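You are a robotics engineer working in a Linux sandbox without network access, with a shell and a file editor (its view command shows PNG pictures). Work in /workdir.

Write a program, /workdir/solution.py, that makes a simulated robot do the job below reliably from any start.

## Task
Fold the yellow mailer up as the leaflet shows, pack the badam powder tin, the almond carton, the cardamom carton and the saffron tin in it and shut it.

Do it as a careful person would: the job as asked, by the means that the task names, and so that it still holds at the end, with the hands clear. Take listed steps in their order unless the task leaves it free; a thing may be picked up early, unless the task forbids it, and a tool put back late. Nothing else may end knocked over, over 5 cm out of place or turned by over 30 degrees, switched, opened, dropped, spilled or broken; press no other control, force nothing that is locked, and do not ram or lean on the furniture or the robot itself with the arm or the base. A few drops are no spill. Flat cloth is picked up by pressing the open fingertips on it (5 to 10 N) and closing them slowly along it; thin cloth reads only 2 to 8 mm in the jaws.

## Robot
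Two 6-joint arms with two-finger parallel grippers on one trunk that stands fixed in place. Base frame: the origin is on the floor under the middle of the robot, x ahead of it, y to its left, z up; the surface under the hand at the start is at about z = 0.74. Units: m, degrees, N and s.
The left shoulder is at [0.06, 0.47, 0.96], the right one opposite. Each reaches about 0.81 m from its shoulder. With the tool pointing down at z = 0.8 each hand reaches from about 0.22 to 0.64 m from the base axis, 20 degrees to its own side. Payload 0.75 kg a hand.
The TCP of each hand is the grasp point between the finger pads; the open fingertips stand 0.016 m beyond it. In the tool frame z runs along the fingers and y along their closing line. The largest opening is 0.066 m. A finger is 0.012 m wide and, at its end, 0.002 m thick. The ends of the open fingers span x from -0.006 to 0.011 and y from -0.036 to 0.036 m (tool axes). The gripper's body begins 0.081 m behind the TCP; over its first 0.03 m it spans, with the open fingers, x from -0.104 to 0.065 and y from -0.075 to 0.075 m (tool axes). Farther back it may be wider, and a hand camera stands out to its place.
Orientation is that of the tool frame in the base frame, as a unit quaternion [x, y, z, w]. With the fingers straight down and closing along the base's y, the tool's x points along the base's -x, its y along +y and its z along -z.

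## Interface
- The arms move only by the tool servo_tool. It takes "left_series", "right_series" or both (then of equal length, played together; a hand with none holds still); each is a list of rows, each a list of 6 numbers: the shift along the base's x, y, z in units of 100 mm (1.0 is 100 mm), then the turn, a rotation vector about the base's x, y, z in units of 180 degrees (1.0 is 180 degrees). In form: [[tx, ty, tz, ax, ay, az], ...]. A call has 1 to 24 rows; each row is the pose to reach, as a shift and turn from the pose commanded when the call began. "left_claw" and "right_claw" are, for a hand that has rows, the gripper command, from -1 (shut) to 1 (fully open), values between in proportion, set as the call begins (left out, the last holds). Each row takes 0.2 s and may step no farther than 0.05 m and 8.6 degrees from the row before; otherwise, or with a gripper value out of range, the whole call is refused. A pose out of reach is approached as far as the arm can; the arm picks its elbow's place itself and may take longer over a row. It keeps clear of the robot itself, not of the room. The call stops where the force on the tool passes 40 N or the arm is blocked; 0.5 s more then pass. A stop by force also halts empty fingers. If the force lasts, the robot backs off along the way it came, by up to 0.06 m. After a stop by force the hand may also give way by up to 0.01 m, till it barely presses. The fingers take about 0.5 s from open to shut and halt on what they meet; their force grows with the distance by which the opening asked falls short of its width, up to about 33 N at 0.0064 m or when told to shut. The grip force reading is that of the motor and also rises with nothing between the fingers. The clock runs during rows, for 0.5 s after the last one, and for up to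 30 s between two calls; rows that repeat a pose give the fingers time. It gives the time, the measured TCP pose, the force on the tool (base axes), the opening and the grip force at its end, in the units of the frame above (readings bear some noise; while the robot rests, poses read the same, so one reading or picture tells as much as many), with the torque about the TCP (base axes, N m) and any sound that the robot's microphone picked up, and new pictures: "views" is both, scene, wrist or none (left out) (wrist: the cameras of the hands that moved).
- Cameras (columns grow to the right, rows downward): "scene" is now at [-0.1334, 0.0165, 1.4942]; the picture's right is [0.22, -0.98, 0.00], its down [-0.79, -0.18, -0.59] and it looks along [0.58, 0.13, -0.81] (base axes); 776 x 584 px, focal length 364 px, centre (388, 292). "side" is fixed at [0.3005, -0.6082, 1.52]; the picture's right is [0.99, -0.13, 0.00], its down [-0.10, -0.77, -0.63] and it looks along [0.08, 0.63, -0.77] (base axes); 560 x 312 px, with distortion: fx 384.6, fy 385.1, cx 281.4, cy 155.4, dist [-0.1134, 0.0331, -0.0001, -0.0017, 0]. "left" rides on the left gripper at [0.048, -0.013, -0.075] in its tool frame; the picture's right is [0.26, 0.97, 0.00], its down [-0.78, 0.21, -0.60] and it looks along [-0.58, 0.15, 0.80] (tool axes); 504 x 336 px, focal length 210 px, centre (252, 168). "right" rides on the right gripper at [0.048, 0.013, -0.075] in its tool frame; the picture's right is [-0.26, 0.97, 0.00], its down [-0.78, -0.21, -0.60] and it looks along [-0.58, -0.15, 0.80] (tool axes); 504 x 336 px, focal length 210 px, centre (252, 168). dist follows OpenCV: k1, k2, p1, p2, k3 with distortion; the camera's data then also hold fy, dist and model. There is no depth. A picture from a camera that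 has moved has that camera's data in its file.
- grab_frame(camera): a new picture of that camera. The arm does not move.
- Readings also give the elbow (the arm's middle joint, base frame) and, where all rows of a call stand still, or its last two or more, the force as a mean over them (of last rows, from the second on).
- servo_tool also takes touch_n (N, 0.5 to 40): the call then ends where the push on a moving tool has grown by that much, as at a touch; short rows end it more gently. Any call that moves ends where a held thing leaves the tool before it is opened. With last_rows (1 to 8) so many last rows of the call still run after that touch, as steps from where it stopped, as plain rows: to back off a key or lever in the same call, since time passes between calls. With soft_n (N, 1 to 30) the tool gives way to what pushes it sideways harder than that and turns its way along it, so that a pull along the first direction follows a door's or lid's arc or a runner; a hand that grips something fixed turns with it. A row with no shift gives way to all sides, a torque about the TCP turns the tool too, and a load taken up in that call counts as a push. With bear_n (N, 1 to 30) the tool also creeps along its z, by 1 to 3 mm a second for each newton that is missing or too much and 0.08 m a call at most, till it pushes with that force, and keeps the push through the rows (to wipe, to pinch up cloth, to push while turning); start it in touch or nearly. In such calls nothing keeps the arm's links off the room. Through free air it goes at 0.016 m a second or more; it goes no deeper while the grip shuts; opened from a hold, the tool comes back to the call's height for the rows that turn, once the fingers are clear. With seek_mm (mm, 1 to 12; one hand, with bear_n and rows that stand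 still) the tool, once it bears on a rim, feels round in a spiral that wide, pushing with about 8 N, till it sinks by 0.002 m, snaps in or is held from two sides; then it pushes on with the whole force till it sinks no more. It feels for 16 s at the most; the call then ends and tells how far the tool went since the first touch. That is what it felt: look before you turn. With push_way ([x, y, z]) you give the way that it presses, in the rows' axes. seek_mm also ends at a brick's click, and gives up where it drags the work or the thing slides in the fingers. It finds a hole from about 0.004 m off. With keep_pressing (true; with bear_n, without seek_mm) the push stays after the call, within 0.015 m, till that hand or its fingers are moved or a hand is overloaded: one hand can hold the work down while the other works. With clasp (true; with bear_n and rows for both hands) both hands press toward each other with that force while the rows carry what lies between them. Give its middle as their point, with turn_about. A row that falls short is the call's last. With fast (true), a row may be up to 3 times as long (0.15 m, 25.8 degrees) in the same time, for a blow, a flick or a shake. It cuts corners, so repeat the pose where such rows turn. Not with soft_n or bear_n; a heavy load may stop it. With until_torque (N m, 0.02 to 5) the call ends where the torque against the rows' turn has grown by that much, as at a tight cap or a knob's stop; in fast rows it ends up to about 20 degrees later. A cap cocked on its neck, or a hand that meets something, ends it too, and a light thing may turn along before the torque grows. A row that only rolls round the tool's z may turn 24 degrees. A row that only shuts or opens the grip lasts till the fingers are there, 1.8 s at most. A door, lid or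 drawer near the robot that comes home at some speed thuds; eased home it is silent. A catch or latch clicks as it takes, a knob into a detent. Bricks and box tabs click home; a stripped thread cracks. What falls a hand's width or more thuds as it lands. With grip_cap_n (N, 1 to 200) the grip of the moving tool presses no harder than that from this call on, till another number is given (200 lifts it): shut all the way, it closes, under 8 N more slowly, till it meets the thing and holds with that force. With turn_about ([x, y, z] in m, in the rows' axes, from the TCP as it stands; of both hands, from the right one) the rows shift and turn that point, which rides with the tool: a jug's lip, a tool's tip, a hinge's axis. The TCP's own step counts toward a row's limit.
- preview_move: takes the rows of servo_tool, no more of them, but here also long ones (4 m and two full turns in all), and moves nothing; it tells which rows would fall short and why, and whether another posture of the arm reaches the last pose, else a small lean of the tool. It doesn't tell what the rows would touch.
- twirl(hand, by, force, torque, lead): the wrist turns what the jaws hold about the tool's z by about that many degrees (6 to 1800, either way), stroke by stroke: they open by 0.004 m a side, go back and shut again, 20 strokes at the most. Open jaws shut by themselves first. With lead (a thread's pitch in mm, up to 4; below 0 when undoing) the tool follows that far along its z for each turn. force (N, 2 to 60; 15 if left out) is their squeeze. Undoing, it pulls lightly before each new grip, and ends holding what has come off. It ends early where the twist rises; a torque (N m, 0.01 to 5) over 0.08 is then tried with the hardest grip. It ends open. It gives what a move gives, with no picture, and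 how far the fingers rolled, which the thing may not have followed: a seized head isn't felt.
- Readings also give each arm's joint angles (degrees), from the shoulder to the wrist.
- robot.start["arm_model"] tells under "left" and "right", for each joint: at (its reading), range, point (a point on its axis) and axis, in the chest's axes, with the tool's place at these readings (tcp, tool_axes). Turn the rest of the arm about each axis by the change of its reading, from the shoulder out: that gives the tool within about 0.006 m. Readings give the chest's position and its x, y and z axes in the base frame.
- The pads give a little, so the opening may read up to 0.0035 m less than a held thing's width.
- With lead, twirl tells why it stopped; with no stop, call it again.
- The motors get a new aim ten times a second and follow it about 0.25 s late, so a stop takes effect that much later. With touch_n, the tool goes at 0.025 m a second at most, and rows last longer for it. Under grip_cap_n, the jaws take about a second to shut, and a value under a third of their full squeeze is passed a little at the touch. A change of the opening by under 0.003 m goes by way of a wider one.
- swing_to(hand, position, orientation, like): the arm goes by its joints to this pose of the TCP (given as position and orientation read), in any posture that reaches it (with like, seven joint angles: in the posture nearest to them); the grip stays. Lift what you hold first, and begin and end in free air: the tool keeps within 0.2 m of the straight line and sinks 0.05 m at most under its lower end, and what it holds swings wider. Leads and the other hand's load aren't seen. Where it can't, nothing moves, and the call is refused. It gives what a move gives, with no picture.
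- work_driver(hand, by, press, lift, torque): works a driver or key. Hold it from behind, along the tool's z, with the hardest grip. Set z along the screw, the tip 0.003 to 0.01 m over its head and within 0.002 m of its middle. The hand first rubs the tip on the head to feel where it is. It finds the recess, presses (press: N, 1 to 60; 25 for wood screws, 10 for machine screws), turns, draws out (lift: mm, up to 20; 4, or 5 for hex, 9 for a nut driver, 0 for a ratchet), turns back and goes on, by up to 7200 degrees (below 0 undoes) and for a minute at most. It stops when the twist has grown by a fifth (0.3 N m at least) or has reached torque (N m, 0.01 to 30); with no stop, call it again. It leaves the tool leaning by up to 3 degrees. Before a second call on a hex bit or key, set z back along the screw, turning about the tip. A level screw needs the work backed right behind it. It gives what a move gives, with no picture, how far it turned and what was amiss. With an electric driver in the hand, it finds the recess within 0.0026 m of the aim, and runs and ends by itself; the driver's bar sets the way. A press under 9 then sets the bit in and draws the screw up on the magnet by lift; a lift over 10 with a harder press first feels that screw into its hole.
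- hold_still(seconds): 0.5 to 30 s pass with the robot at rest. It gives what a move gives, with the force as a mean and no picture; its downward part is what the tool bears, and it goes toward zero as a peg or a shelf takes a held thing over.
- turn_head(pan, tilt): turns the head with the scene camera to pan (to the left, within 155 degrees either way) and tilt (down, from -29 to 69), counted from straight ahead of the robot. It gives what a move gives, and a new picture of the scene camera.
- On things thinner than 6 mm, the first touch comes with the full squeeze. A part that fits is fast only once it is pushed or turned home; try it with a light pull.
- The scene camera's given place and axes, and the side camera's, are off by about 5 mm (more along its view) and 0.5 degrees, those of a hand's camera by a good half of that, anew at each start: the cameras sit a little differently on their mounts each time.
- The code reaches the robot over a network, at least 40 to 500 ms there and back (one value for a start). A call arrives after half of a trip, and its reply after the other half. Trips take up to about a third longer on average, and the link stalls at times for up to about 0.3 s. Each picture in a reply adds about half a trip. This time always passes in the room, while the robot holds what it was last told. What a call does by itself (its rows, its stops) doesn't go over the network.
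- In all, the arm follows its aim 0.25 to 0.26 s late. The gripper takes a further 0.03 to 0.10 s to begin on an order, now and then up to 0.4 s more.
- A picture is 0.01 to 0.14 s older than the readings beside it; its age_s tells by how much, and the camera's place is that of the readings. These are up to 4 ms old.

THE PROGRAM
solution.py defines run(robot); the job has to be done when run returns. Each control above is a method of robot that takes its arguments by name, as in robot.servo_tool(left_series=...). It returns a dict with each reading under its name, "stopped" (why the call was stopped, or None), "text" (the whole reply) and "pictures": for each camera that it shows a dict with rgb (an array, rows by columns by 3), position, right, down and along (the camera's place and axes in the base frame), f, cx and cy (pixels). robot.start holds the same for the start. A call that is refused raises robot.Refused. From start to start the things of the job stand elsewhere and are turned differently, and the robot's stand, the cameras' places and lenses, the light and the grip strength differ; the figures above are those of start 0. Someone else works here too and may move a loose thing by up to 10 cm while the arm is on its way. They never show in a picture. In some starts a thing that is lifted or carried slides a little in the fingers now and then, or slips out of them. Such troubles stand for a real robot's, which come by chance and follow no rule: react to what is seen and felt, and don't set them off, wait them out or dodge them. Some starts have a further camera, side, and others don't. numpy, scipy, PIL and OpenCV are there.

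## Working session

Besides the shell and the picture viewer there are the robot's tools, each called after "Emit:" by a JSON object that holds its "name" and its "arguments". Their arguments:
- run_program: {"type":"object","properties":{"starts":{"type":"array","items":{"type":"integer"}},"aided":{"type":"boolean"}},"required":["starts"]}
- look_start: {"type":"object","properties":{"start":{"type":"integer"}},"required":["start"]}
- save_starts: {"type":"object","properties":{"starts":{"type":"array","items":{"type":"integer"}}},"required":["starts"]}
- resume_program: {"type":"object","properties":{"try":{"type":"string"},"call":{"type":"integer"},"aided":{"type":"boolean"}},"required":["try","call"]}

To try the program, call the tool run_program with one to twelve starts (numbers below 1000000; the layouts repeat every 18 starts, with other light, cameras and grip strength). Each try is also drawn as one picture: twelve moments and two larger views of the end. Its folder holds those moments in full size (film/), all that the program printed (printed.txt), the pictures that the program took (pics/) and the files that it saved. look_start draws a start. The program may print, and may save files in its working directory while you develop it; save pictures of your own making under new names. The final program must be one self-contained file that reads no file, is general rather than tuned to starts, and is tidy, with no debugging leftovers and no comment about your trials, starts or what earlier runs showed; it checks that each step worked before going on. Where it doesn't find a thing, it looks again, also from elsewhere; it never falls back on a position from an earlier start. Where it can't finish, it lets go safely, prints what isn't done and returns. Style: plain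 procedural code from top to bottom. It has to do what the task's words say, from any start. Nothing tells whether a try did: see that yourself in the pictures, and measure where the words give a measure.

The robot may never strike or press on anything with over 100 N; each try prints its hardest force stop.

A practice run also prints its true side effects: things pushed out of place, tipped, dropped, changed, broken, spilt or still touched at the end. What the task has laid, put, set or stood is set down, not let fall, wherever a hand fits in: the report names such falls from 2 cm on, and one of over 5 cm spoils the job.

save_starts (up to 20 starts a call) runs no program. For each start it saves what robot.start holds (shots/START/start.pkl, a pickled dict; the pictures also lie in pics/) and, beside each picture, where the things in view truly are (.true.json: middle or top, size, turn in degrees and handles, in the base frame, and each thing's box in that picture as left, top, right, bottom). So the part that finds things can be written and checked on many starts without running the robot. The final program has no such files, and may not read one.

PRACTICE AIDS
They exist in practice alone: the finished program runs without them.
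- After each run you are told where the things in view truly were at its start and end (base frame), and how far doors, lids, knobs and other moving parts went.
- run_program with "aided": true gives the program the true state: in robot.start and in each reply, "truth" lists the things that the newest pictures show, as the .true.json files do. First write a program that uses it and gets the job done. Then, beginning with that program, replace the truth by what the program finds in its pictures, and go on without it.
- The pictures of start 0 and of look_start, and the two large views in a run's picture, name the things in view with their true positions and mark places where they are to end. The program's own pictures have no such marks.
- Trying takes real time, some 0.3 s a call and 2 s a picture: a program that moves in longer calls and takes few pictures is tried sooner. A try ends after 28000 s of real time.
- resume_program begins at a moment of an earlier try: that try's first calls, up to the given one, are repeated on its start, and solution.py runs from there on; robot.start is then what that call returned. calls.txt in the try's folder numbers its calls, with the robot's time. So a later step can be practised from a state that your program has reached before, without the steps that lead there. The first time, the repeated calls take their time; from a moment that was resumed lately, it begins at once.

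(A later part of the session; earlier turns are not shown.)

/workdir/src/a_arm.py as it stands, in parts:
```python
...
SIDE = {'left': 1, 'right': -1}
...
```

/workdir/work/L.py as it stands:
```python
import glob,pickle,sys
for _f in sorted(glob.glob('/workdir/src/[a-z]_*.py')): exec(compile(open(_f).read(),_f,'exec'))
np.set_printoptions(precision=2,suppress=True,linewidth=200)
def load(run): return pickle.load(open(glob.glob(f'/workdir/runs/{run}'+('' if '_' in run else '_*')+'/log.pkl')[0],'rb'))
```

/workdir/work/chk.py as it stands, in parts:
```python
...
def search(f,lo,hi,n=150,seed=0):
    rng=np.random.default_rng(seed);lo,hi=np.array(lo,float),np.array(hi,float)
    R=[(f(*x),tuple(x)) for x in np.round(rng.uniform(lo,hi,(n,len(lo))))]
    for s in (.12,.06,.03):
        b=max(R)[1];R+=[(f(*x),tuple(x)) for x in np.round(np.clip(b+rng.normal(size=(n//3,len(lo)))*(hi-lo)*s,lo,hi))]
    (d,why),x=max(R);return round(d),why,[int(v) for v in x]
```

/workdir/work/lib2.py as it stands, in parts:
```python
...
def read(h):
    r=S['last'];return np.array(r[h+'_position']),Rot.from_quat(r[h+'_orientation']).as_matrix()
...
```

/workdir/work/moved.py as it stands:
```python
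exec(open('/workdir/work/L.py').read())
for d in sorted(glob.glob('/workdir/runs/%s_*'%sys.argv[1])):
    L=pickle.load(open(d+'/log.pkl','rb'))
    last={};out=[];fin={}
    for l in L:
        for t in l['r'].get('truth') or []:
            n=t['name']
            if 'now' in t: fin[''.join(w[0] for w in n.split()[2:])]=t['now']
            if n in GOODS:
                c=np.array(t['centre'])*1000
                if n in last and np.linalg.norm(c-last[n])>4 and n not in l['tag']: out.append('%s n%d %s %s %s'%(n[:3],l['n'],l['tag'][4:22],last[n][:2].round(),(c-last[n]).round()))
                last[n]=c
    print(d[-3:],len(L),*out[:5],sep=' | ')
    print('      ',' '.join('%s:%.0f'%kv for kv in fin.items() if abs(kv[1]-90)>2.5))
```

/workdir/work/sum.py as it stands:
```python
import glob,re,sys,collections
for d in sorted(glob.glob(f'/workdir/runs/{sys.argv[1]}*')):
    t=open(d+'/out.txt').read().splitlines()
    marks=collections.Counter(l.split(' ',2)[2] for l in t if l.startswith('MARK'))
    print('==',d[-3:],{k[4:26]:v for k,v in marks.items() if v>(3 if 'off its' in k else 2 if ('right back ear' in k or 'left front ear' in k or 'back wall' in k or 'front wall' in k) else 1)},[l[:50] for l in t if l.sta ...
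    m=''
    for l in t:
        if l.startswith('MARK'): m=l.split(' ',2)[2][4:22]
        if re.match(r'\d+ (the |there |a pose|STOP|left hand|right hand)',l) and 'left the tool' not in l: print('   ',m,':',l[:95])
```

Emit:
{"name": "run_program", "arguments": {"starts": [501,502,504,505,506,509], "aided": true}}

```text
start 501: the program ran to its end; ended at 1444 s after 448 calls; force stops 0; side effects: none; picture: runs/089_start501/film.png
truly, at the start (base frame, m): yellow mailer middle [0.311, -0.006, 0.741], turned -69.0 degrees; badam powder tin middle [0.264, 0.335, 0.753], turned 123.0 degrees; yellow mailer inside top [0.314, -0.005, 0.743], turned -69.0 degrees; almond carton middle [0.445, 0.293, 0.75], turned -65.0 degrees; cardamom carton middle [0.252, -0.267, 0.749], turned 162.0 degrees; saffron tin middle [0.508, -0.212, 0.748], turned 41.0 degrees; yellow mailer right outer wall middle [0.361, -0.137, 0.741], turned to 0.0 degrees (shut 90.0, open 0.0); yellow mailer right wall top middle [0.373, -0.169, 0.741], turned to 0.0 degrees (shut 90.0, open 0.0); yellow mailer right front ear middle [0.269, -0.167, 0.741], turned to -0.0 degrees (shut 90.0, open 0.0); yellow mailer right inner wall middle [0.386, -0.201, 0.741], turned to 0.0 degrees (shut 90.0, open 0.0); yellow mailer right back ear middle [0.449, -0.097, 0.741], turned to 0.0 degrees (shut 90.0, open 0.0); yellow mailer front wall middle [0.219, -0.041, 0.741], turned to 0.0 degrees (shut 90.0, open 0.0); yellow mailer back wall middle [0.402, 0.029, 0.741], turned to -0.0 degrees (shut 90.0, open 0.0); yellow mailer left outer wall middle [0.261, 0.125, 0.741], turned to 0.0 degrees (shut 90.0, open 0.0); yellow mailer left wall top middle [0.248, 0.157, 0.741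], turned to 0.0 degrees (shut 90.0, open 0.0); yellow mailer right lid wing middle [0.537, -0.048, 0.741], turned to 0.0 degrees (shut 90.0, open 0.0)
truly, at the end (base frame, m): yellow mailer middle [0.428, -0.001, 0.741], turned -90.0 degrees; badam powder tin middle [0.455, -0.057, 0.756], turned 5.0 degrees; yellow mailer inside top [0.432, -0.001, 0.743], turned -90.0 degrees; almond carton middle [0.433, 0.058, 0.753], turned 172.0 degrees; cardamom carton middle [0.429, 0.003, 0.752], turned -1.0 degrees; saffron tin middle [0.397, -0.048, 0.751], turned 85.0 degrees; yellow mailer right wall top middle [0.428, -0.107, 0.804], turned to 94.7 degrees (shut 90.0, open 0.0); yellow mailer left wall top middle [0.429, 0.104, 0.804], turned to 92.1 degrees (shut 90.0, open 0.0); yellow mailer right outer wall middle [0.428, -0.11, 0.773], turned to 89.6 degrees (shut 90.0, open 0.0); yellow mailer left outer wall middle [0.429, 0.107, 0.773], turned to 89.6 degrees (shut 90.0, open 0.0); yellow mailer right lid wing middle [0.428, -0.099, 0.779], turned to 88.5 degrees (shut 90.0, open 0.0); yellow mailer right front ear middle [0.39, -0.106, 0.773], turned to 89.6 degrees (shut 90.0, open 0.0); yellow mailer right inner wall middle [0.428, -0.103, 0.773], turned to 85.1 degrees (shut 90.0, open 0.0); yellow mailer left lid wing middle [0.428, 0.096, 0.779], turned to 88.8 degrees (shut 90.0, open 0.0); yellow mailer left inner wall middle [0.429, 0.1, 0.773], turned to 87.5 degrees (shut 90.0, open 0.0); yellow mailer left front ear middle [0.391, 0.104, 0.773], turned to 89.6 degrees (shut 90.0, open 0.0)
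truly, parts that move: yellow mailer right outer wall turns from 90 (shut) to 0 (open) degrees: 0 at the start, -2.5 to 90.4 on the way, 89.6 at the end; yellow mailer right wall top turns from 90 (shut) to 0 (open) degrees: 0 at the start, -0.5 to 99.6 on the way, 94.7 at the end; yellow mailer right front ear turns from 90 (shut) to 0 (open) degrees: -0 at the start, -26.9 to 143.9 on the way, 89.6 at the end; yellow mailer right inner wall turns from 90 (shut) to 0 (open) degrees: 0 at the start, -0.2 to 110.1 on the way, 85.1 at the end; yellow mailer right back ear turns from 90 (shut) to 0 (open) degrees: 0 at the start, -8.6 to 132.3 on the way, 89.6 at the end; yellow mailer front wall turns from 90 (shut) to 0 (open) degrees: 0 at the start, 0 to 146.1 on the way, 87.8 at the end; yellow mailer back wall turns from 90 (shut) to 0 (open) degrees: -0 at the start, -0 to 100.2 on the way, 85.8 at the end; yellow mailer left outer wall turns from 90 (shut) to 0 (open) degrees: 0 at the start, -2.2 to 93.7 on the way, 89.6 at the end

start 502: the program ran to its end; ended at 1219 s after 408 calls; force stops 0; side effects: none; picture: runs/089_start502/film.png
truly, at the start (base frame, m): yellow mailer middle [0.331, 0.026, 0.741], turned -68.0 degrees; badam powder tin middle [0.35, 0.29, 0.753], turned 107.0 degrees; yellow mailer inside top [0.335, 0.028, 0.743], turned -68.0 degrees; almond carton middle [0.537, 0.329, 0.75], turned -40.0 degrees; cardamom carton middle [0.512, -0.318, 0.749], turned -51.0 degrees; saffron tin middle [0.263, -0.301, 0.748], turned 75.0 degrees; yellow mailer left back ear middle [0.37, 0.188, 0.741], turned to 0.0 degrees (shut 90.0, open 0.0); yellow mailer left lid wing middle [0.467, 0.212, 0.741], turned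 to 0.0 degrees (shut 90.0, open 0.0); yellow mailer left outer wall middle [0.278, 0.156, 0.741], turned to 0.0 degrees (shut 90.0, open 0.0); yellow mailer left wall top middle [0.265, 0.189, 0.741], turned to 0.0 degrees (shut 90.0, open 0.0); yellow mailer back wall middle [0.422, 0.063, 0.741], turned to -0.0 degrees (shut 90.0, open 0.0); yellow mailer left inner wall middle [0.252, 0.22, 0.741], turned to 0.0 degrees (shut 90.0, open 0.0); yellow mailer lid middle [0.511, 0.099, 0.741], turned to -0.0 degrees (shut 90.0, open 0.0); yellow mailer right front ear middle [0.292, -0.135, 0.741], turned to -0.0 degrees (shut 90.0, open 0.0); yellow mailer right outer wall middle [0.383, -0.103, 0.741], turned to 0.0 degrees (shut 90.0, open 0.0); yellow mailer right wall top middle [0.396, -0.136, 0.741], turned to 0.0 degrees (shut 90.0, open 0.0)
truly, at the end (base frame, m): yellow mailer middle [0.445, 0.006, 0.741], turned -89.0 degrees; badam powder tin middle [0.474, -0.046, 0.756], turned 50.0 degrees; yellow mailer inside top [0.449, 0.006, 0.743], turned -89.0 degrees; almond carton middle [0.449, 0.067, 0.753], turned 176.0 degrees; cardamom carton middle [0.448, 0.012, 0.752], turned 1.0 degrees; saffron tin middle [0.416, -0.04, 0.751], turned -120.0 degrees; yellow mailer left wall top middle [0.444, 0.111, 0.804], turned to 92.8 degrees (shut 90.0, open 0.0); yellow mailer right wall top middle [0.446, -0.099, 0.804], turned to 94.8 degrees (shut 90.0, open 0.0); yellow mailer left outer wall middle [0.443, 0.115, 0.773], turned to 89.6 degrees (shut 90.0, open 0.0); yellow mailer right outer wall middle [0.446, -0.102, 0.773], turned to 89.6 degrees (shut 90.0, open 0.0); yellow mailer left lid wing middle [0.443, 0.104, 0.779], turned to 88.7 degrees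 (shut 90.0, open 0.0); yellow mailer left front ear middle [0.406, 0.111, 0.773], turned to 89.6 degrees (shut 90.0, open 0.0); yellow mailer left inner wall middle [0.444, 0.108, 0.773], turned to 86.9 degrees (shut 90.0, open 0.0); yellow mailer right front ear middle [0.408, -0.099, 0.773], turned to 89.6 degrees (shut 90.0, open 0.0); yellow mailer right lid wing middle [0.445, -0.091, 0.779], turned to 88.9 degrees (shut 90.0, open 0.0); yellow mailer right inner wall middle [0.446, -0.095, 0.773], turned to 84.7 degrees (shut 90.0, open 0.0)
truly, parts that move: yellow mailer left back ear turns from 90 (shut) to 0 (open) degrees: 0 at the start, -19.7 to 132.1 on the way, 89.6 at the end; yellow mailer left lid wing turns from 90 (shut) to 0 (open) degrees: 0 at the start, -0.3 to 91.6 on the way, 88.7 at the end; yellow mailer left outer wall turns from 90 (shut) to 0 (open) degrees: 0 at the start, -2.8 to 93.8 on the way, 89.6 at the end; yellow mailer left wall top turns from 90 (shut) to 0 (open) degrees: 0 at the start, -0.9 to 99.4 on the way, 92.8 at the end; yellow mailer back wall turns from 90 (shut) to 0 (open) degrees: -0 at the start, -0 to 100.8 on the way, 86.7 at the end; yellow mailer left inner wall turns from 90 (shut) to 0 (open) degrees: 0 at the start, -0.3 to 109.6 on the way, 86.9 at the end; yellow mailer lid turns from 90 (shut) to 0 (open) degrees: -0 at the start, -1 to 90.9 on the way, 90.8 at the end; yellow mailer right front ear turns from 90 (shut) to 0 (open) degrees: -0 at the start, -27.9 to 141.2 on the way, 89.6 at the end

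start 504: the program ran to its end; ended at 1413 s after 460 calls; force stops 0; side effects: none; picture: runs/089_start504/film.png
truly, at the start (base frame, m): yellow mailer middle [0.304, -0.055, 0.741], turned -75.0 degrees; badam powder tin middle [0.492, 0.294, 0.753], turned -32.0 degrees; yellow mailer inside top [0.308, -0.054, 0.743], turned -75.0 degrees; almond carton middle [0.391, 0.218, 0.75], turned -17.0 degrees; cardamom carton middle [0.569, -0.259, 0.749], turned -138.0 degrees; saffron tin middle [0.49, -0.243, 0.748], turned 14.0 degrees; yellow mailer left back ear middle [0.364, 0.1, 0.741], turned to 0.0 degrees (shut 90.0, open 0.0); yellow mailer left lid wing middle [0.464, 0.111, 0.741], turned to 0.0 degrees (shut 90.0, open 0.0); yellow mailer left inner wall middle [0.252, 0.148, 0.741], turned to 0.0 degrees (shut 90.0, open 0.0); yellow mailer left wall top middle [0.26, 0.115, 0.741], turned to 0.0 degrees (shut 90.0, open 0.0); yellow mailer left outer wall middle [0.269, 0.081, 0.741], turned to 0.0 degrees (shut 90.0, open 0.0); yellow mailer right outer wall middle [0.339, -0.19, 0.741], turned to 0.0 degrees (shut 90.0, open 0.0); yellow mailer right wall top middle [0.348, -0.224, 0.741], turned to 0.0 degrees (shut 90.0, open 0.0); yellow mailer right back ear middle [0.431, -0.161, 0.741], turned to 0.0 degrees (shut 90.0, open 0.0); yellow mailer back wall middle [0.399, -0.03, 0.741], turned to -0.0 degrees (shut 90.0, open 0.0); yellow mailer right front ear middle [0.244, -0.209, 0.741], turned to -0.0 degrees (shut 90.0, open 0.0)
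truly, at the end (base frame, m): yellow mailer middle [0.43, -0.004, 0.741], turned -92.0 degrees; badam powder tin middle [0.456, -0.056, 0.756], turned -69.0 degrees; yellow mailer inside top [0.434, -0.004, 0.743], turned -92.0 degrees; almond carton middle [0.432, 0.055, 0.753], turned -6.0 degrees; cardamom carton middle [0.43, 0.0, 0.752], turned 178.0 degrees; saffron tin middle [0.395, -0.05, 0.751], turned 73.0 degrees; yellow mailer left wall top middle [0.433, 0.101, 0.804], turned to 92.2 degrees (shut 90.0, open 0.0); yellow mailer right wall top middle [0.426, -0.109, 0.804], turned to 94.0 degrees (shut 90.0, open 0.0); yellow mailer left outer wall middle [0.433, 0.105, 0.773], turned to 89.6 degrees (shut 90.0, open 0.0); yellow mailer right outer wall middle [0.426, -0.112, 0.773], turned to 89.6 degrees (shut 90.0, open 0.0); yellow mailer left front ear middle [0.395, 0.103, 0.773], turned to 89.6 degrees (shut 90.0, open 0.0); yellow mailer left lid wing middle [0.434, 0.094, 0.779], turned to 88.7 degrees (shut 90.0, open 0.0); yellow mailer right lid wing middle [0.427, -0.101, 0.779], turned to 88.9 degrees (shut 90.0, open 0.0); yellow mailer right front ear middle [0.388, -0.108, 0.773], turned to 89.6 degrees (shut 90.0, open 0.0); yellow mailer left inner wall middle [0.433, 0.098, 0.773], turned to 87.4 degrees (shut 90.0, open 0.0); yellow mailer right inner wall middle [0.426, -0.105, 0.773], turned to 85.5 degrees (shut 90.0, open 0.0)
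truly, parts that move: yellow mailer left back ear turns from 90 (shut) to 0 (open) degrees: 0 at the start, -20.6 to 130.7 on the way, 89.5 at the end; yellow mailer left lid wing turns from 90 (shut) to 0 (open) degrees: 0 at the start, -0.7 to 91.5 on the way, 88.7 at the end; yellow mailer left inner wall turns from 90 (shut) to 0 (open) degrees: 0 at the start, 0 to 109.3 on the way, 87.4 at the end; yellow mailer left wall top turns from 90 (shut) to 0 (open) degrees: 0 at the start, -0.9 to 99.4 on the way, 92.2 at the end; yellow mailer left outer wall turns from 90 (shut) to 0 (open) degrees: 0 at the start, -2.1 to 93.8 on the way, 89.6 at the end; yellow mailer right outer wall turns from 90 (shut) to 0 (open) degrees: 0 at the start, -3.9 to 90.4 on the way, 89.6 at the end; yellow mailer right wall top turns from 90 (shut) to 0 (open) degrees: 0 at the start, -0.8 to 99.6 on the way, 94 at the end; yellow mailer right back ear turns from 90 (shut) to 0 (open) degrees: 0 at the start, -7.9 to 132.8 on the way, 89.6 at the end

start 505: the program ran to its end; ended at 1523 s after 447 calls; force stops 0; side effects: none; picture: runs/089_start505/film.png
truly, at the start (base frame, m): yellow mailer middle [0.33, -0.029, 0.741], turned -90.0 degrees; badam powder tin middle [0.447, 0.238, 0.753], turned -17.0 degrees; yellow mailer inside top [0.334, -0.029, 0.743], turned -90.0 degrees; almond carton middle [0.295, 0.334, 0.75], turned -36.0 degrees; cardamom carton middle [0.445, -0.321, 0.749], turned 63.0 degrees; saffron tin middle [0.508, -0.227, 0.748], turned -90.0 degrees; yellow mailer left inner wall middle [0.331, 0.18, 0.741], turned to 0.0 degrees (shut 90.0, open 0.0); yellow mailer left wall top middle [0.331, 0.146, 0.741],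 turned to 0.0 degrees (shut 90.0, open 0.0); yellow mailer left outer wall middle [0.331, 0.111, 0.741], turned to 0.0 degrees (shut 90.0, open 0.0); yellow mailer left back ear middle [0.428, 0.105, 0.741], turned to 0.0 degrees (shut 90.0, open 0.0); yellow mailer left front ear middle [0.234, 0.106, 0.741], turned to -0.0 degrees (shut 90.0, open 0.0); yellow mailer right outer wall middle [0.33, -0.169, 0.741], turned to 0.0 degrees (shut 90.0, open 0.0); yellow mailer left lid wing middle [0.527, 0.091, 0.741], turned to 0.0 degrees (shut 90.0, open 0.0); yellow mailer right wall top middle [0.33, -0.204, 0.741], turned to 0.0 degrees (shut 90.0, open 0.0); yellow mailer right front ear middle [0.233, -0.164, 0.741], turned to -0.0 degrees (shut 90.0, open 0.0); yellow mailer right inner wall middle [0.33, -0.238, 0.741], turned to 0.0 degrees (shut 90.0, open 0.0)
truly, at the end (base frame, m): yellow mailer middle [0.439, 0.001, 0.741], turned -90.0 degrees; badam powder tin middle [0.473, -0.051, 0.756], turned -52.0 degrees; yellow mailer inside top [0.443, 0.001, 0.743], turned -90.0 degrees; almond carton middle [0.441, 0.061, 0.753], turned 176.0 degrees; cardamom carton middle [0.442, 0.006, 0.752], turned -1.0 degrees; saffron tin middle [0.408, -0.046, 0.751], turned -44.0 degrees; yellow mailer right wall top middle [0.44, -0.104, 0.804], turned to 94.0 degrees (shut 90.0, open 0.0); yellow mailer left wall top middle [0.438, 0.107, 0.804], turned to 92.6 degrees (shut 90.0, open 0.0); yellow mailer right outer wall middle [0.44, -0.107, 0.773], turned to 89.6 degrees (shut 90.0, open 0.0); yellow mailer left outer wall middle [0.438, 0.11, 0.773], turned to 89.6 degrees (shut 90.0, open 0.0); yellow mailer right front ear middle [0.402, -0.104, 0.772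], turned to 89.6 degrees (shut 90.0, open 0.0); yellow mailer right lid wing middle [0.439, -0.096, 0.779], turned to 88.7 degrees (shut 90.0, open 0.0); yellow mailer left lid wing middle [0.437, 0.099, 0.779], turned to 88.4 degrees (shut 90.0, open 0.0); yellow mailer left front ear middle [0.401, 0.106, 0.772], turned to 89.6 degrees (shut 90.0, open 0.0); yellow mailer left inner wall middle [0.438, 0.103, 0.773], turned to 87.4 degrees (shut 90.0, open 0.0); yellow mailer right inner wall middle [0.439, -0.1, 0.773], turned to 85.7 degrees (shut 90.0, open 0.0)
truly, parts that move: yellow mailer left inner wall turns from 90 (shut) to 0 (open) degrees: 0 at the start, -0.5 to 109.9 on the way, 87.4 at the end; yellow mailer left wall top turns from 90 (shut) to 0 (open) degrees: 0 at the start, -1 to 99 on the way, 92.6 at the end; yellow mailer left outer wall turns from 90 (shut) to 0 (open) degrees: 0 at the start, -3.7 to 92.7 on the way, 89.6 at the end; yellow mailer left back ear turns from 90 (shut) to 0 (open) degrees: 0 at the start, -21.2 to 132.6 on the way, 89.5 at the end; yellow mailer left front ear turns from 90 (shut) to 0 (open) degrees: -0 at the start, -26.8 to 139.6 on the way, 89.6 at the end; yellow mailer right outer wall turns from 90 (shut) to 0 (open) degrees: 0 at the start, -2.5 to 90.4 on the way, 89.6 at the end; yellow mailer left lid wing turns from 90 (shut) to 0 (open) degrees: 0 at the start, -0.3 to 91.3 on the way, 88.4 at the end; yellow mailer right wall top turns from 90 (shut) to 0 (open) degrees: 0 at the start, -0.4 to 99.5 on the way, 94 at the end

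start 506: the program ran to its end; ended at 1379 s after 455 calls; force stops 0; side effects: none; picture: runs/089_start506/film.png
truly, at the start (base frame, m): yellow mailer middle [0.313, 0.024, 0.741], turned -116.0 degrees; badam powder tin middle [0.323, 0.341, 0.753], turned 56.0 degrees; yellow mailer inside top [0.316, 0.023, 0.743], turned -116.0 degrees; almond carton middle [0.505, 0.246, 0.75], turned -76.0 degrees; cardamom carton middle [0.485, -0.278, 0.749], turned -93.0 degrees; saffron tin middle [0.407, -0.273, 0.748], turned -165.0 degrees; yellow mailer left inner wall middle [0.404, 0.213, 0.741], turned to 0.0 degrees (shut 90.0, open 0.0); yellow mailer left wall top middle [0.389, 0.182, 0.741], turned to 0.0 degrees (shut 90.0, open 0.0); yellow mailer left outer wall middle [0.374, 0.15, 0.741], turned to 0.0 degrees (shut 90.0, open 0.0); yellow mailer left back ear middle [0.459, 0.104, 0.741], turned to 0.0 degrees (shut 90.0, open 0.0); yellow mailer left front ear middle [0.285, 0.188, 0.741], turned to -0.0 degrees (shut 90.0, open 0.0); yellow mailer right outer wall middle [0.252, -0.102, 0.741], turned to 0.0 degrees (shut 90.0, open 0.0); yellow mailer right wall top middle [0.237, -0.133, 0.741], turned to 0.0 degrees (shut 90.0, open 0.0); yellow mailer right back ear middle [0.341, -0.139, 0.741], turned to 0.0 degrees (shut 90.0, open 0.0); yellow mailer right inner wall middle [0.222, -0.164, 0.741], turned to 0.0 degrees (shut 90.0, open 0.0); yellow mailer left lid wing middle [0.542, 0.047, 0.741], turned to 0.0 degrees (shut 90.0, open 0.0)
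truly, at the end (base frame, m): yellow mailer middle [0.445, -0.001, 0.741], turned -89.0 degrees; badam powder tin middle [0.473, -0.054, 0.756], turned 3.0 degrees; yellow mailer inside top [0.449, -0.001, 0.743], turned -89.0 degrees; almond carton middle [0.448, 0.059, 0.753], turned -6.0 degrees; cardamom carton middle [0.447, 0.002, 0.752], turned -179.0 degrees; saffron tin middle [0.416, -0.049, 0.751], turned -104.0 degrees; yellow mailer left wall top middle [0.444, 0.104, 0.804], turned to 92.8 degrees (shut 90.0, open 0.0); yellow mailer right wall top middle [0.447, -0.106, 0.804], turned to 93.8 degrees (shut 90.0, open 0.0); yellow mailer left outer wall middle [0.444, 0.108, 0.773], turned to 89.6 degrees (shut 90.0, open 0.0); yellow mailer right outer wall middle [0.447, -0.109, 0.773], turned to 89.6 degrees (shut 90.0, open 0.0); yellow mailer right front ear middle [0.409, -0.106, 0.773], turned to 89.6 degrees (shut 90.0, open 0.0); yellow mailer left lid wing middle [0.443, 0.097, 0.779], turned to 88.4 degrees (shut 90.0, open 0.0); yellow mailer right lid wing middle [0.446, -0.098, 0.779], turned to 88.3 degrees (shut 90.0, open 0.0); yellow mailer left front ear middle [0.406, 0.104, 0.773], turned to 89.6 degrees (shut 90.0, open 0.0); yellow mailer left inner wall middle [0.444, 0.101, 0.773], turned to 87.1 degrees (shut 90.0, open 0.0); yellow mailer right inner wall middle [0.447, -0.103, 0.773], turned to 86.2 degrees (shut 90.0, open 0.0)
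truly, parts that move: yellow mailer left inner wall turns from 90 (shut) to 0 (open) degrees: 0 at the start, 0 to 109.3 on the way, 87.1 at the end; yellow mailer left wall top turns from 90 (shut) to 0 (open) degrees: 0 at the start, -0.9 to 99.5 on the way, 92.8 at the end; yellow mailer left outer wall turns from 90 (shut) to 0 (open) degrees: 0 at the start, -2.7 to 93.1 on the way, 89.6 at the end; yellow mailer left back ear turns from 90 (shut) to 0 (open) degrees: 0 at the start, -20.6 to 132.3 on the way, 89.6 at the end; yellow mailer left front ear turns from 90 (shut) to 0 (open) degrees: -0 at the start, -29.2 to 140.4 on the way, 89.6 at the end; yellow mailer right outer wall turns from 90 (shut) to 0 (open) degrees: 0 at the start, -3.4 to 90.4 on the way, 89.6 at the end; yellow mailer right wall top turns from 90 (shut) to 0 (open) degrees: 0 at the start, -1 to 99.5 on the way, 93.8 at the end; yellow mailer right back ear turns from 90 (shut) to 0 (open) degrees: 0 at the start, -6.9 to 129.5 on the way, 89.6 at the end

start 509: the program ran to its end; ended at 1342 s after 435 calls; force stops 0; side effects: none; picture: runs/089_start509/film.png
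truly, at the start (base frame, m): yellow mailer middle [0.323, -0.087, 0.741], turned -120.0 degrees; badam powder tin middle [0.318, 0.184, 0.753], turned -34.0 degrees; yellow mailer inside top [0.326, -0.089, 0.743], turned -120.0 degrees; almond carton middle [0.527, 0.165, 0.75], turned 106.0 degrees; cardamom carton middle [0.382, -0.393, 0.749], turned 106.0 degrees; saffron tin middle [0.623, -0.295, 0.748], turned 113.0 degrees; yellow mailer right lid wing middle [0.433, -0.289, 0.741], turned to 0.0 degrees (shut 90.0, open 0.0); yellow mailer right back ear middle [0.34, -0.252, 0.741], turned to 0.0 degrees (shut 90.0, open 0.0); yellow mailer lid middle [0.491, -0.183, 0.741], turned to -0.0 degrees (shut 90.0, open 0.0); yellow mailer back wall middle [0.408, -0.136, 0.741], turned to -0.0 degrees (shut 90.0, open 0.0); yellow mailer tuck flap middle [0.572, -0.229, 0.741], turned to -0.0 degrees (shut 90.0, open 0.0); yellow mailer left front ear middle [0.306, 0.078, 0.741], turned to -0.0 degrees (shut 90.0, open 0.0); yellow mailer right outer wall middle [0.253, -0.208, 0.741], turned to 0.0 degrees (shut 90.0, open 0.0); yellow mailer right wall top middle [0.236, -0.239, 0.741], turned to 0.0 degrees (shut 90.0, open 0.0); yellow mailer right inner wall middle [0.219, -0.268, 0.741], turned to 0.0 degrees (shut 90.0, open 0.0); yellow mailer front wall middle [0.238, -0.038, 0.741], turned to 0.0 degrees (shut 90.0, open 0.0)
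truly, at the end (base frame, m): yellow mailer middle [0.442, -0.004, 0.741], turned -88.0 degrees; badam powder tin middle [0.472, -0.057, 0.756], turned -86.0 degrees; yellow mailer inside top [0.446, -0.003, 0.743], turned -88.0 degrees; almond carton middle [0.448, 0.057, 0.753], turned -5.0 degrees; cardamom carton middle [0.447, 0.001, 0.752], turned 179.0 degrees; saffron tin middle [0.414, -0.051, 0.751], turned 114.0 degrees; yellow mailer right wall top middle [0.445, -0.109, 0.804], turned to 94.5 degrees (shut 90.0, open 0.0); yellow mailer left wall top middle [0.439, 0.102, 0.804], turned to 93.2 degrees (shut 90.0, open 0.0); yellow mailer right outer wall middle [0.445, -0.112, 0.773], turned to 89.6 degrees (shut 90.0, open 0.0); yellow mailer left outer wall middle [0.439, 0.105, 0.773], turned to 89.6 degrees (shut 90.0, open 0.0); yellow mailer right front ear middle [0.407, -0.11, 0.773], turned to 89.6 degrees (shut 90.0, open 0.0); yellow mailer right lid wing middle [0.444, -0.101, 0.779], turned to 88.1 degrees (shut 90.0, open 0.0); yellow mailer left front ear middle [0.401, 0.1, 0.773], turned to 89.6 degrees (shut 90.0, open 0.0); yellow mailer left lid wing middle [0.439, 0.094, 0.779], turned to 88.8 degrees (shut 90.0, open 0.0); yellow mailer right inner wall middle [0.445, -0.105, 0.773], turned to 85.7 degrees (shut 90.0, open 0.0); yellow mailer left inner wall middle [0.439, 0.098, 0.773], turned to 86.3 degrees (shut 90.0, open 0.0)
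truly, parts that move: yellow mailer right lid wing turns from 90 (shut) to 0 (open) degrees: 0 at the start, -5.8 to 93.7 on the way, 88.1 at the end; yellow mailer right back ear turns from 90 (shut) to 0 (open) degrees: 0 at the start, -7.7 to 133.3 on the way, 89.6 at the end; yellow mailer lid turns from 90 (shut) to 0 (open) degrees: -0 at the start, -0.6 to 90.9 on the way, 90.8 at the end; yellow mailer back wall turns from 90 (shut) to 0 (open) degrees: -0 at the start, -0 to 101.5 on the way, 86.4 at the end; yellow mailer tuck flap turns from 90 (shut) to 0 (open) degrees: -0 at the start, -0 to 120.7 on the way, 88.7 at the end; yellow mailer left front ear turns from 90 (shut) to 0 (open) degrees: -0 at the start, -24.3 to 139.8 on the way, 89.6 at the end; yellow mailer right outer wall turns from 90 (shut) to 0 (open) degrees: 0 at the start, -2.4 to 90.4 on the way, 89.6 at the end; yellow mailer right wall top turns from 90 (shut) to 0 (open) degrees: 0 at the start, -0.3 to 99.4 on the way, 94.5 at the end
```

```bash
cd /workdir; cp -r src old/src_089; python3 work/sum.py 089; python3 work/moved.py 089 | cut -c1-300; grep -h "^bad .*alm" runs/089_*/out.txt; cat > work/seq.py <<'E'
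import sys,glob,itertools
for d in sys.argv[1:]:
    L=[l.split() for l in open(f'/workdir/runs/{d}/calls.txt')]
    out=[]
    for k,g in itertools.groupby(L,key=lambda l:l[3]):
        g=list(g)
        out.append(str(len(g)) if k=='servo_tool' else {'swing_to':'S','hold_still':'H','turn_head':'t'}[k]+(g[0][0] if k!='turn_head' else ''))
    print(d,' '.join(out))
E
python3 work/seq.py 088_start50{1,2,4,5,6,9} 089_start501
```

```text
== 501 {'mailer is off its plac': 4} ['The mailer is folded, packed and shut.']
== 502 {'mailer is off its plac': 4} ['The mailer is folded, packed and shut.']
== 504 {'mailer is off its plac': 4, 'left front ear does no': 3} ['The mailer is folded, packed and shut.']
== 505 {'mailer is off its plac': 4} ['The mailer is folded, packed and shut.']
== 506 {'mailer is off its plac': 4} ['The mailer is folded, packed and shut.']
== 509 {'mailer is off its plac': 4} ['The mailer is folded, packed and shut.']
501 | 448
       rwt:95 riw:85 bw:86
502 | 408 | alm n340 cardamom carton is [445.  61.] [1. 6. 0.] | bad n384 lid is not shut [469. -47.] [4. 1. 0.]
       lwt:93 bw:87 liw:87 rwt:95 riw:85
504 | 460
       liw:87 rwt:94 bw:86 riw:86 fw:87 tf:87
505 | 447 | bad n423 lid is not shut [468. -52.] [5. 0. 0.]
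       liw:87 lwt:93 rwt:94 riw:86 bw:86
506 | 455 | bad n431 lid is not shut [468. -56.] [4. 0. 1.] | saf n431 lid is not shut [411. -51.] [4. 0. 1.]
       liw:87 lwt:93 rwt:94 riw:86 fw:87 bw:86
509 | 435 | alm n412 lid is not shut [445.  53.] [3. 3. 0.]
       bw:86 rwt:94 riw:86 fw:87 liw:86 lwt:93
bad [ 24. -51.  16.] y5 t0 alm [ 1. 62. 13.] y-7 t0 car [-2.  8. 12.] y-1 t0 saf [-33. -43.  11.] y86 t0
bad [ 31. -50.  16.] y49 t0 alm [ 5. 62. 13.] y-5 t0 car [ 5.  7. 12.] y0 t0 saf [-28. -44.  11.] y60 t0
bad [ 25. -57.  16.] y-68 t0 alm [-2. 53. 13.] y-4 t0 car [-3. -2. 12.] y-1 t0 saf [-36. -53.  11.] y75 t0
bad [ 33. -52.  16.] y-53 t0 alm [ 2. 61. 13.] y-5 t0 car [ 2.  6. 12.] y-1 t0 saf [-31. -46.  11.] y-44 t0
bad [ 32. -55.  16.] y3 t0 alm [ 7. 58. 13.] y-6 t0 car [ 7.  2. 12.] y1 t0 saf [-24. -49.  11.] y76 t0
bad [ 29. -55.  16.] y-87 t0 alm [ 7. 58. 13.] y-6 t0 car [ 4.  3. 12.] y-2 t0 saf [-29. -48.  11.] y-67 t0
088_start501 S1 1 t 13 t 10 t 13 t 13 t 31 t 43 S133 42 S177 50 H229 22 H252 24 H277 11 H289 11 H301 11 H313 5 t 51 t 52 t 20 t 21 t 18 t 24 H511 30 H542 3
088_start502 S1 1 t 13 t 31 t 43 S94 22 H118 22 H141 24 H166 11 H178 11 H190 11 H202 5 t 51 t 42 S303 9 t 21 t 21 t 18 t 25 H403 30 H434 3
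088_start504 S1 1 t 13 t 13 t 13 t 13 t 31 t 43 S136 36 H174 22 H197 24 H222 11 H234 11 H246 11 H258 5 t 52 t 51 t 21 t 23 t 18 t 25 H460 30 H491 3
088_start505 S1 1 t 13 t 11 t 12 t 13 t 13 t 31 t 43 S147 28 S177 15 H194 22 H217 24 H242 11 H254 11 H266 11 H278 5 t 51 t 51 t 21 t 21 t 18 t 24 H476 30 H507 3
088_start506 S1 1 t 13 t 11 t 13 t 13 t 32 t 43 S135 22 H159 22 H182 24 H207 11 H219 11 H231 11 H243 5 t 51 t 51 t 21 t 23 t 18 t 27 H446 30 H477 3
088_start509 S1 1 t 13 t 13 t 13 t 32 t 43 S123 36 H161 22 H184 24 H209 11 H221 11 H233 11 H245 5 t 51 t 42 S346 9 t 15 S373 7 t 22 t 21 t 18 t 25 H472 30 H503 3Traceback (most recent call last):
  File "/workdir/work/seq.py", line 7, in <module>
    out.append(str(len(g)) if k=='servo_tool' else {'swing_to':'S','hold_still':'H','turn_head':'t'}[k]+(g[0][0] if k!='turn_head' else ''))
                                                   ~~~~~~~~~~~~~~~~~~~~~~~~~~~~~~~~~~~~~~~~~~~~~~~~~^^^
KeyError: 'grab_frame'
```

```bash
cd /workdir && for r in 089_start502 089_start505; do awk '/the left front ear does not stay up/{f=1} f{print} /the back wall does not stay up/&&f{exit}' runs/$r/out.txt | cut -c1-130; done; sed -n '48,118p' runs/088_start502/calls.txt | awk '{printf "%s:%.1f%s ",$1,$2-p,($4=="servo_tool"?"":$4);p=$2}'; echo; sed -n '48,100p' runs/089_start502/calls.txt | awk '{printf "%s:%.1f%s ",$1,$2-p,($4=="servo_tool"?"":$4);p=$2}'; echo; grep -h "over fw" runs/08[679]_*/out.txt | cut -c1-100; grep -h STOP runs/08[1679]_*/out.txt | cut -c1-120
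```

```text
MARK 50 the left front ear does not stay up
MARK 50 the mailer is off its place
56 slid x:438 y:1 | l off -9 -5 1 F29 w0.0 | r off -9 4 0 F28 w0.0 
59 LOOK q0.87 e[-0.3  0.1 -0.1] ;  
64 curled lfe:37 | l off 1 6 0 F6 w49.4 
67 LOOK q0.89 e[-0.7  0.1 -0.1] ; lfe:13 
MARK 67 the front wall does not stay up
74 left front ear bw:42 lfe:40 | l off 0 0 0 F5 w1.9 
75 swung fw:37 lfe:43 | l off 0 0 1 F12 w2.0 
80 LOOK q0.92 e[-0.2  0.  -0.1] ; fw:18 lfe:22 
MARK 80 the front wall does not stay up
84 under fw:15 x:440 yaw:0 | l off -2 0 -1 F18 w23.7 
85 90 fw:79 | l off -8 -2 -8 F19 w24.3 
87 over fw:144 lfe:-21 rfe:-19 x:442 | l off -9 -6 4 F29 w25.2 
90 front fw:87 lfe:-7 rfe:-13 
91 LOOK q0.90 e[-0.8 -0.   0. ] ;  
MARK 91 the back wall does not stay up
MARK 90 the left front ear does not stay up
MARK 90 the mailer is off its place
96 slid x:439 y:3 | l off -8 -5 0 F26 w0.0 | r off -7 4 1 F28 w0.2 
99 LOOK q0.94 e[-0.4 -0.2 -0.2] ;  
104 curled lfe:38 x:443 | l off 2 9 0 F9 w49.8 
107 LOOK q0.94 e[-0.3 -0.1 -0. ] ; lfe:14 
MARK 107 the front wall does not stay up
114 left front ear bw:43 lfe:41 y:5 | l off 1 1 0 F7 w1.9 
115 swung fw:37 lfe:44 | l off 0 1 1 F15 w1.8 
120 LOOK q0.93 e[-0.4 -0.3 -0.1] ; fw:17 lfe:22 
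MARK 120 the front wall does not stay up
124 under x:445 | l off -2 0 0 F14 w24.0 
125 90 fw:78 y:7 | l off -8 -1 -9 F14 w24.7 
127 over fw:143 lfe:-18 rfe:-17 x:448 | l off -7 -6 5 F25 w24.7 
130 front fw:87 lfe:-5 rfe:-12 
131 LOOK q0.88 e[-0.4 -0.2 -0.1] ;  
MARK 131 the back wall does not stay up
48:137.4 49:6.4 50:1.1turn_head 51:7.2 52:2.0 53:1.8 54:5.5 55:1.0 56:1.2 57:1.2 58:1.8 59:2.1 60:3.4 61:2.2 62:4.5 63:2.2 64:4.0 65:1.0 66:1.6 67:5.5 68:3.6 69:2.2 70:4.2 71:4.5 72:1.4 73:0.8 74:1.0 75:5.0 76:1.9 77:1.2 78:1.8 79:5.4 80:1.2 81:4.2 82:2.2 83:2.6 84:3.1 85:4.0 86:4.8 87:1.3 88:1.4 89:1.4 90:0.8 91:1.4 92:2.0 93:1.0 94:0.9swing_to 95:0.8swing_to 96:2.4 97:3.8 98:1.9 99:3.0 100:1.0 101:1.0 102:1.4 103:2.1 104:3.3 105:1.8 106:2.0 107:1.0 108:1.0 109:1.6 110:2.1 111:3.7 112:2.2 113:2.6 114:3.0 115:4.0 116:5.4 117:1.0 118:10.6hold_still 
48:138.6 49:6.4 50:1.1turn_head 51:7.0 52:2.0 53:1.8 54:5.5 55:1.0 56:1.2 57:1.2 58:1.4 59:2.0 60:3.4 61:2.2 62:4.7 63:2.2 64:4.0 65:1.0 66:1.6 67:5.5 68:3.6 69:2.2 70:4.2 71:4.4 72:1.5 73:0.8 74:1.2 75:5.0 76:2.1 77:1.2 78:1.8 79:5.4 80:1.2 81:4.3 82:2.2 83:2.6 84:3.0 85:4.0 86:5.4 87:1.0 88:10.6hold_still 89:2.8 90:2.0 91:2.5 92:6.7 93:3.4 94:1.6 95:1.0 96:3.8 97:0.8 98:1.1 99:1.0 100:1.0 
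105 over fw:148 lfe:-29 rfe:-28 | l off -6 -4 6 F28 w25.0 
91 over fw:149 lfe:-33 rfe:-33 | l off -7 -2 4 F34 w26.0 
133 over fw:148 lfe:-29 rfe:-29 | l off -7 -3 5 F28 w24.8 
139 over fw:144 lfe:-20 rfe:-19 y:12 | l off -7 -10 9 F20 w24.7 
131 over fw:148 lfe:-32 rfe:-32 | l off -6 -3 5 F31 w25.1 
105 over fw:144 lfe:-21 rfe:-20 | l off -9 -9 8 F23 w24.6 
115 over fw:146 lfe:-25 rfe:-24 | l off -6 -4 6 F26 w24.8 
103 over fw:148 lfe:-31 rfe:-30 | l off -7 -3 4 F32 w25.4 
155 over fw:146 lfe:-26 rfe:-25 | l off -7 -9 8 F25 w25.3 
119 over fw:144 lfe:-21 rfe:-19 | l off -6 -9 9 F22 w24.8 
132 over fw:145 lfe:-22 rfe:-21 z:0 | l off -7 -10 7 F24 w24.9 
116 over fw:145 lfe:-22 rfe:-20 | l off -8 -9 8 F24 w25.0 
115 over fw:143 lfe:-19 rfe:-17 x:434 | l off -9 -5 3 F28 w25.1 
115 over fw:144 lfe:-21 rfe:-20 x:446 | l off -9 -6 4 F24 w25.1 
116 over fw:144 lfe:-20 rfe:-19 y:-13 | l off -9 -5 4 F31 w24.7 
111 over fw:144 lfe:-21 rfe:-20 x:441 yaw:-1 | l off -8 -5 5 F26 w24.7 
114 over fw:144 lfe:-20 rfe:-19 x:445 | l off -9 -7 3 F29 w25.6 
120 over fw:144 lfe:-21 rfe:-20 x:424 | l off -7 -4 5 F27 w25.3 
87 over fw:144 lfe:-21 rfe:-20 x:432 | l off -8 -5 4 F27 w25.2 
115 over fw:142 lfe:-15 rfe:-14 x:433 yaw:-1 | l off -10 -7 5 F23 w25.6 
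127 over fw:144 lfe:-20 rfe:-19 yaw:-1 | l off -7 -6 5 F26 w25.5 
127 over fw:143 lfe:-18 rfe:-17 x:440 yaw:-1 | l off -8 -7 5 F24 w24.7 
87 over fw:144 lfe:-21 rfe:-19 x:442 | l off -9 -6 4 F29 w25.2 
137 over fw:142 lfe:-16 rfe:-15 x:436 | l off -9 -6 4 F18 w24.8 
127 over fw:143 lfe:-18 rfe:-17 x:448 | l off -7 -6 5 F25 w24.7 
128 over fw:145 lfe:-21 rfe:-20 x:441 | l off -10 -6 3 F30 w25.6 
116 over fw:142 lfe:-16 rfe:-15 x:440 | l off -9 -6 4 F26 w25.0 
233 STOP stopped in row 3 (left hand): the held thing left the tool; the commanded pose is now the 
289 STOP stopped in row 2 (right hand): the held thing left the tool; the commanded pose is now the
253 STOP stopped in row 2 (left hand): the held thing left the tool; the commanded pose is now the 
307 STOP stopped in row 3 (right hand): the held thing left the tool; the commanded pose is now the
52 STOP stopped in row 9 (left hand): the force on the tool passed its limit at 40 N (the readings
98 STOP stopped in row 21 (right hand): the force on the tool passed its limit at 40 N (the readin
290 STOP stopped in row 2 (right hand): the held thing left the tool; the commanded pose is now the
137 STOP stopped in row 13 (right hand): the force on the tool passed its limit at 40 N (the readin
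325 STOP stopped in row 3 (right hand): the held thing left the tool; the commanded pose is now the
201 STOP stopped in row 13 (left hand): the force on the tool passed its limit at 42 N (the reading
217 STOP stopped in row 13 (left hand): the force on the tool passed its limit at 40 N (the reading
295 STOP stopped in row 3 (left hand): the held thing left the tool; the commanded pose is now the 
117 STOP stopped in row 17 (right hand): the force on the tool passed its limit at 40 N (the readin
252 STOP stopped in row 3 (left hand): the held thing left the tool; the commanded pose is now the 
95 STOP stopped in row 8 (right hand): the force on the tool passed its limit at 40 N (the reading
289 STOP stopped in row 3 (right hand): the held thing left the tool; the commanded pose is now the
288 STOP stopped in row 2 (right hand): the held thing left the tool; the commanded pose is now the
236 STOP stopped in row 3 (left hand): the held thing left the tool; the commanded pose is now the 
286 STOP stopped in row 2 (right hand): the held thing left the tool; the commanded pose is now the
248 STOP stopped in row 3 (left hand): the held thing left the tool; the commanded pose is now the 
```

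```bash
cd /workdir && cat > work/t.py <<'E'
exec(open('/workdir/work/L.py').read())
np.set_printoptions(precision=0)
for d in sorted(glob.glob('/workdir/runs/08[79]_*')):
    txt=open(d+'/out.txt').read();m=re.search(r'(\d+) over fw',txt)
    if not m: continue
    n=int(m[1]);L={l['n']:l for l in pickle.load(open(d+'/log.pkl','rb'))}
    print(d[-3:],*[np.array(L[k]['r']['right_wrist_force']).round() for k in (n-5,n-2,n-1,n)],'%.0f'%np.linalg.norm(L[n-1]['r']['right_wrist_force']),'L',np.array(L[n]['r']['left_wrist_force']).round())
    big=sorted(((round(np.linalg.norm(l['r'][h+'_wrist_force'])),h[0],k,l['tag'][4:20]) for k,l in L.items() for h in SIDE if h+'_wrist_force' in l['r']),reverse=True)
    print('      ',*['%d%s n%d %s;'%b for b in big if b[0]>=32 and abs(b[2]-n)>5][:5])
E
python3 work/t.py | cut -c1-200
```

```text
315 [-6. -7. 24.] [ 1. -1. 24.] [ 2. -1. 22.] [ 1. -1. 23.] 23 L [-20.  14.  12.]
       38l n134 mailer is off it; 38l n133 mailer is off it; 36l n136 mailer is off it; 35l n135 mailer is off it; 35l n132 mailer is off it;
316 [ 5.  1. 24.] [-4. -6. 25.] [-0. -2. 23.] [-1. -3. 24.] 23 L [-18.  12.  11.]
       33l n133 mailer is off it; 32l n136 mailer is off it; 32l n134 mailer is off it;
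401 [ 1. -2. 24.] [-4. -4. 23.] [ 2. -0. 24.] [ 2.  1. 24.] 24 L [-22.  19.  11.]
       33l n92 mailer is off it; 32r n52 mailer is off it; 32l n172 right back ear d;
402 [ 5.  1. 24.] [ 0. -1. 25.] [-1. -1. 24.] [-0. -1. 24.] 24 L [-18.  14.  12.]
       32l n132 mailer is off it; 32l n131 mailer is off it; 32l n130 mailer is off it; 32l n129 mailer is off it;
404 [-0. -4. 28.] [-7. -6. 25.] [-2. -4. 24.] [-2. -4. 25.] 25 L [-20.  17.  12.]
       35l n50 mailer is off it; 33l n90 mailer is off it; 32l n135 mailer is off it; 32l n133 mailer is off it; 32l n132 mailer is off it;
407 [-1. -5. 26.] [-1. -2. 25.] [ 1. -1. 24.] [ 0. -1. 25.] 24 L [-18.  16.  13.]
       34l n141 mailer is off it; 34l n140 mailer is off it; 33l n139 mailer is off it; 33l n138 mailer is off it; 32r n449 lid is not shut;
408 [ 0. -2. 25.] [ 3.  1. 25.] [ 2.  0. 24.] [ 2. -0. 25.] 24 L [-19.  15.  12.]
       35l n107 mailer is off it; 34l n108 mailer is off it; 34l n106 mailer is off it; 34l n105 mailer is off it; 33l n63 mailer is off it;
409 [-2. -5. 27.] [-2. -4. 27.] [ 2. -0. 25.] [ 3. -1. 25.] 25 L [-17.  12.  11.]
       32r n58 mailer is off it; 32l n91 mailer is off it;
411 [ 4. -0. 24.] [ 2. -0. 25.] [ 0.  0. 25.] [ 2.  1. 24.] 25 L [-18.  14.  12.]
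       32l n148 mailer is off it; 32l n147 mailer is off it; 32l n146 mailer is off it; 32l n145 mailer is off it; 32l n103 mailer is off it;
501 [ 5. -1. 29.] [-5. -4. 26.] [ 1. -0. 24.] [ 0.  0. 25.] 24 L [-18.  12.  12.]
       35l n145 mailer is off it; 34l n148 mailer is off it; 34l n103 mailer is off it; 33l n147 mailer is off it; 33l n146 mailer is off it;
502 [-8. -7. 25.] [-4. -4. 25.] [-0. -2. 24.] [-2. -3. 25.] 24 L [-21.  16.  11.]
       35l n107 mailer is off it; 35l n105 mailer is off it; 35l n23 mailer is off it; 34l n108 mailer is off it; 34l n106 mailer is off it;
504 [-8. -8. 27.] [-6. -6. 27.] [-2. -2. 24.] [-3. -5. 25.] 24 L [-12.   8.  10.]
      
505 [-16. -13.  26.] [-6. -6. 26.] [-3. -3. 25.] [-3. -3. 25.] 25 L [-18.  14.  11.]
       35l n103 mailer is off it;
506 [-7. -8. 25.] [-3. -6. 24.] [ 0. -3. 23.] [-0. -3. 25.] 24 L [-21.  18.  13.]
       35l n149 mailer is off it; 35l n148 mailer is off it; 35l n146 mailer is off it; 34l n147 mailer is off it; 33l n64 mailer is off it;
509 [ 3.  1. 24.] [ 2. -1. 24.] [ 2. -0. 23.] [ 2.  0. 23.] 23 L [-18.  15.  12.]
       32l n137 mailer is off it; 32l n136 mailer is off it; 32l n134 mailer is off it;
```

```bash
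cd /workdir && grep -h -B3 -A1 "passed its limit" runs/086_*/out.txt | cut -c1-130; cat > work/t.py <<'E'
exec(open('/workdir/work/L.py').read())
for d in sorted(glob.glob('/workdir/runs/08[16]_*')):
    for l in pickle.load(open(d+'/log.pkl','rb')):
        s=l['r'].get('stopped')
        if s and 'limit' in s: print(d[-12:],l['n'],l['tag'][4:22],s[:26],s[75:330])
E
python3 work/t.py; cat > solution.py <<'E'
def run(robot):
    print(robot.start['stopped'], robot.start['left_wrist_force'], robot.start['right_wrist_force'])
E
```

```text
126 slid x:440 | r off 1 -1 0 F16 w2.3 
132 LOOK q0.88 e[-0.3  0.5  0. ] ;  
135 held bw:81 fw:81 
137 STOP stopped in row 13 (right hand): the force on the tool passed its limit at 40 N (the readin
137 stopped in row 13 (right hand): the force on the tool passed its limit bw:79 rfe:-43 x:450 y:7 yaw:6 
148 LOOK q0.91 e[-0.5  0.6 -0. ] ; rfe:-24 x:440 y:5 
--
196 LOOK q0.89 e[-0.1  0.6 -0.1] ; bw:78 rbe:77 x:430 
MARK 196 the left front ear does not stay up
199 held  
201 STOP stopped in row 13 (left hand): the force on the tool passed its limit at 42 N (the reading
201 stopped in row 13 (left hand): the force on the tool passed its limit  x:435 y:-12 
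212 LOOK q0.90 e[0.  0.1 0.3] rbe 82/77; x:430 yaw:-3 
MARK 212 the left front ear does not stay up
215 held y:-10 
217 STOP stopped in row 13 (left hand): the force on the tool passed its limit at 40 N (the reading
217 stopped in row 13 (left hand): the force on the tool passed its limit  x:436 y:-15 yaw:-6 
228 LOOK q0.90 e[0.2 0.1 0.1] rbe 82/77; x:428 
--
112 flat fw:7 lfe:-1 | l off 1 -2 2 F17 w0.1 
115 under fw:13 lfe:7 x:433 | l off -3 0 -1 F13 w24.2 
116 90 fw:80 | l off -7 -1 -7 F18 w24.9 
117 STOP stopped in row 17 (right hand): the force on the tool passed its limit at 40 N (the readin
117 stopped in row 17 (right hand): the force on the tool passed its limit fw:87 x:462 
127 LOOK q0.78 e[0.8 0.7 0.2] ; fw:59 x:469 yaw:-2 
--
87 swung fw:37 lfe:44 | l off 1 1 0 F12 w1.7 
92 LOOK q0.93 e[-1.   0.4  0.1] ; fw:18 lfe:22 
MARK 92 the front wall does not stay up
95 STOP stopped in row 8 (right hand): the force on the tool passed its limit at 40 N (the reading
95 stopped in row 8 (right hand): the force on the tool passed its limit  lfe:10 
105 LOOK q0.92 e[-0.5  0.2  0.2] ; lfe:17 x:438 
081_start214 52 mailer is off its  stopped in row 9 (left han N (the readings are from after the stop); the commanded pose is now the measured one
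081_start214 98 front wall does no stopped in row 21 (right h 0 N (the readings are from after the stop); the commanded pose is now the measured one
086_start214 137 mailer is off its  stopped in row 13 (right h 0 N (the readings are from after the stop); the commanded pose is now the measured one
086_start308 201 left front ear doe stopped in row 13 (left ha  N (the readings are from after the stop); the commanded pose is now the measured one
086_start308 217 left front ear doe stopped in row 13 (left ha  N (the readings are from after the stop); the commanded pose is now the measured one
086_start314 117 front wall does no stopped in row 17 (right h 0 N (the readings are from after the stop); the commanded pose is now the measured one
086_start318 95 front wall does no stopped in row 8 (right ha  N (the readings are from after the stop); the commanded pose is now the measured one
```

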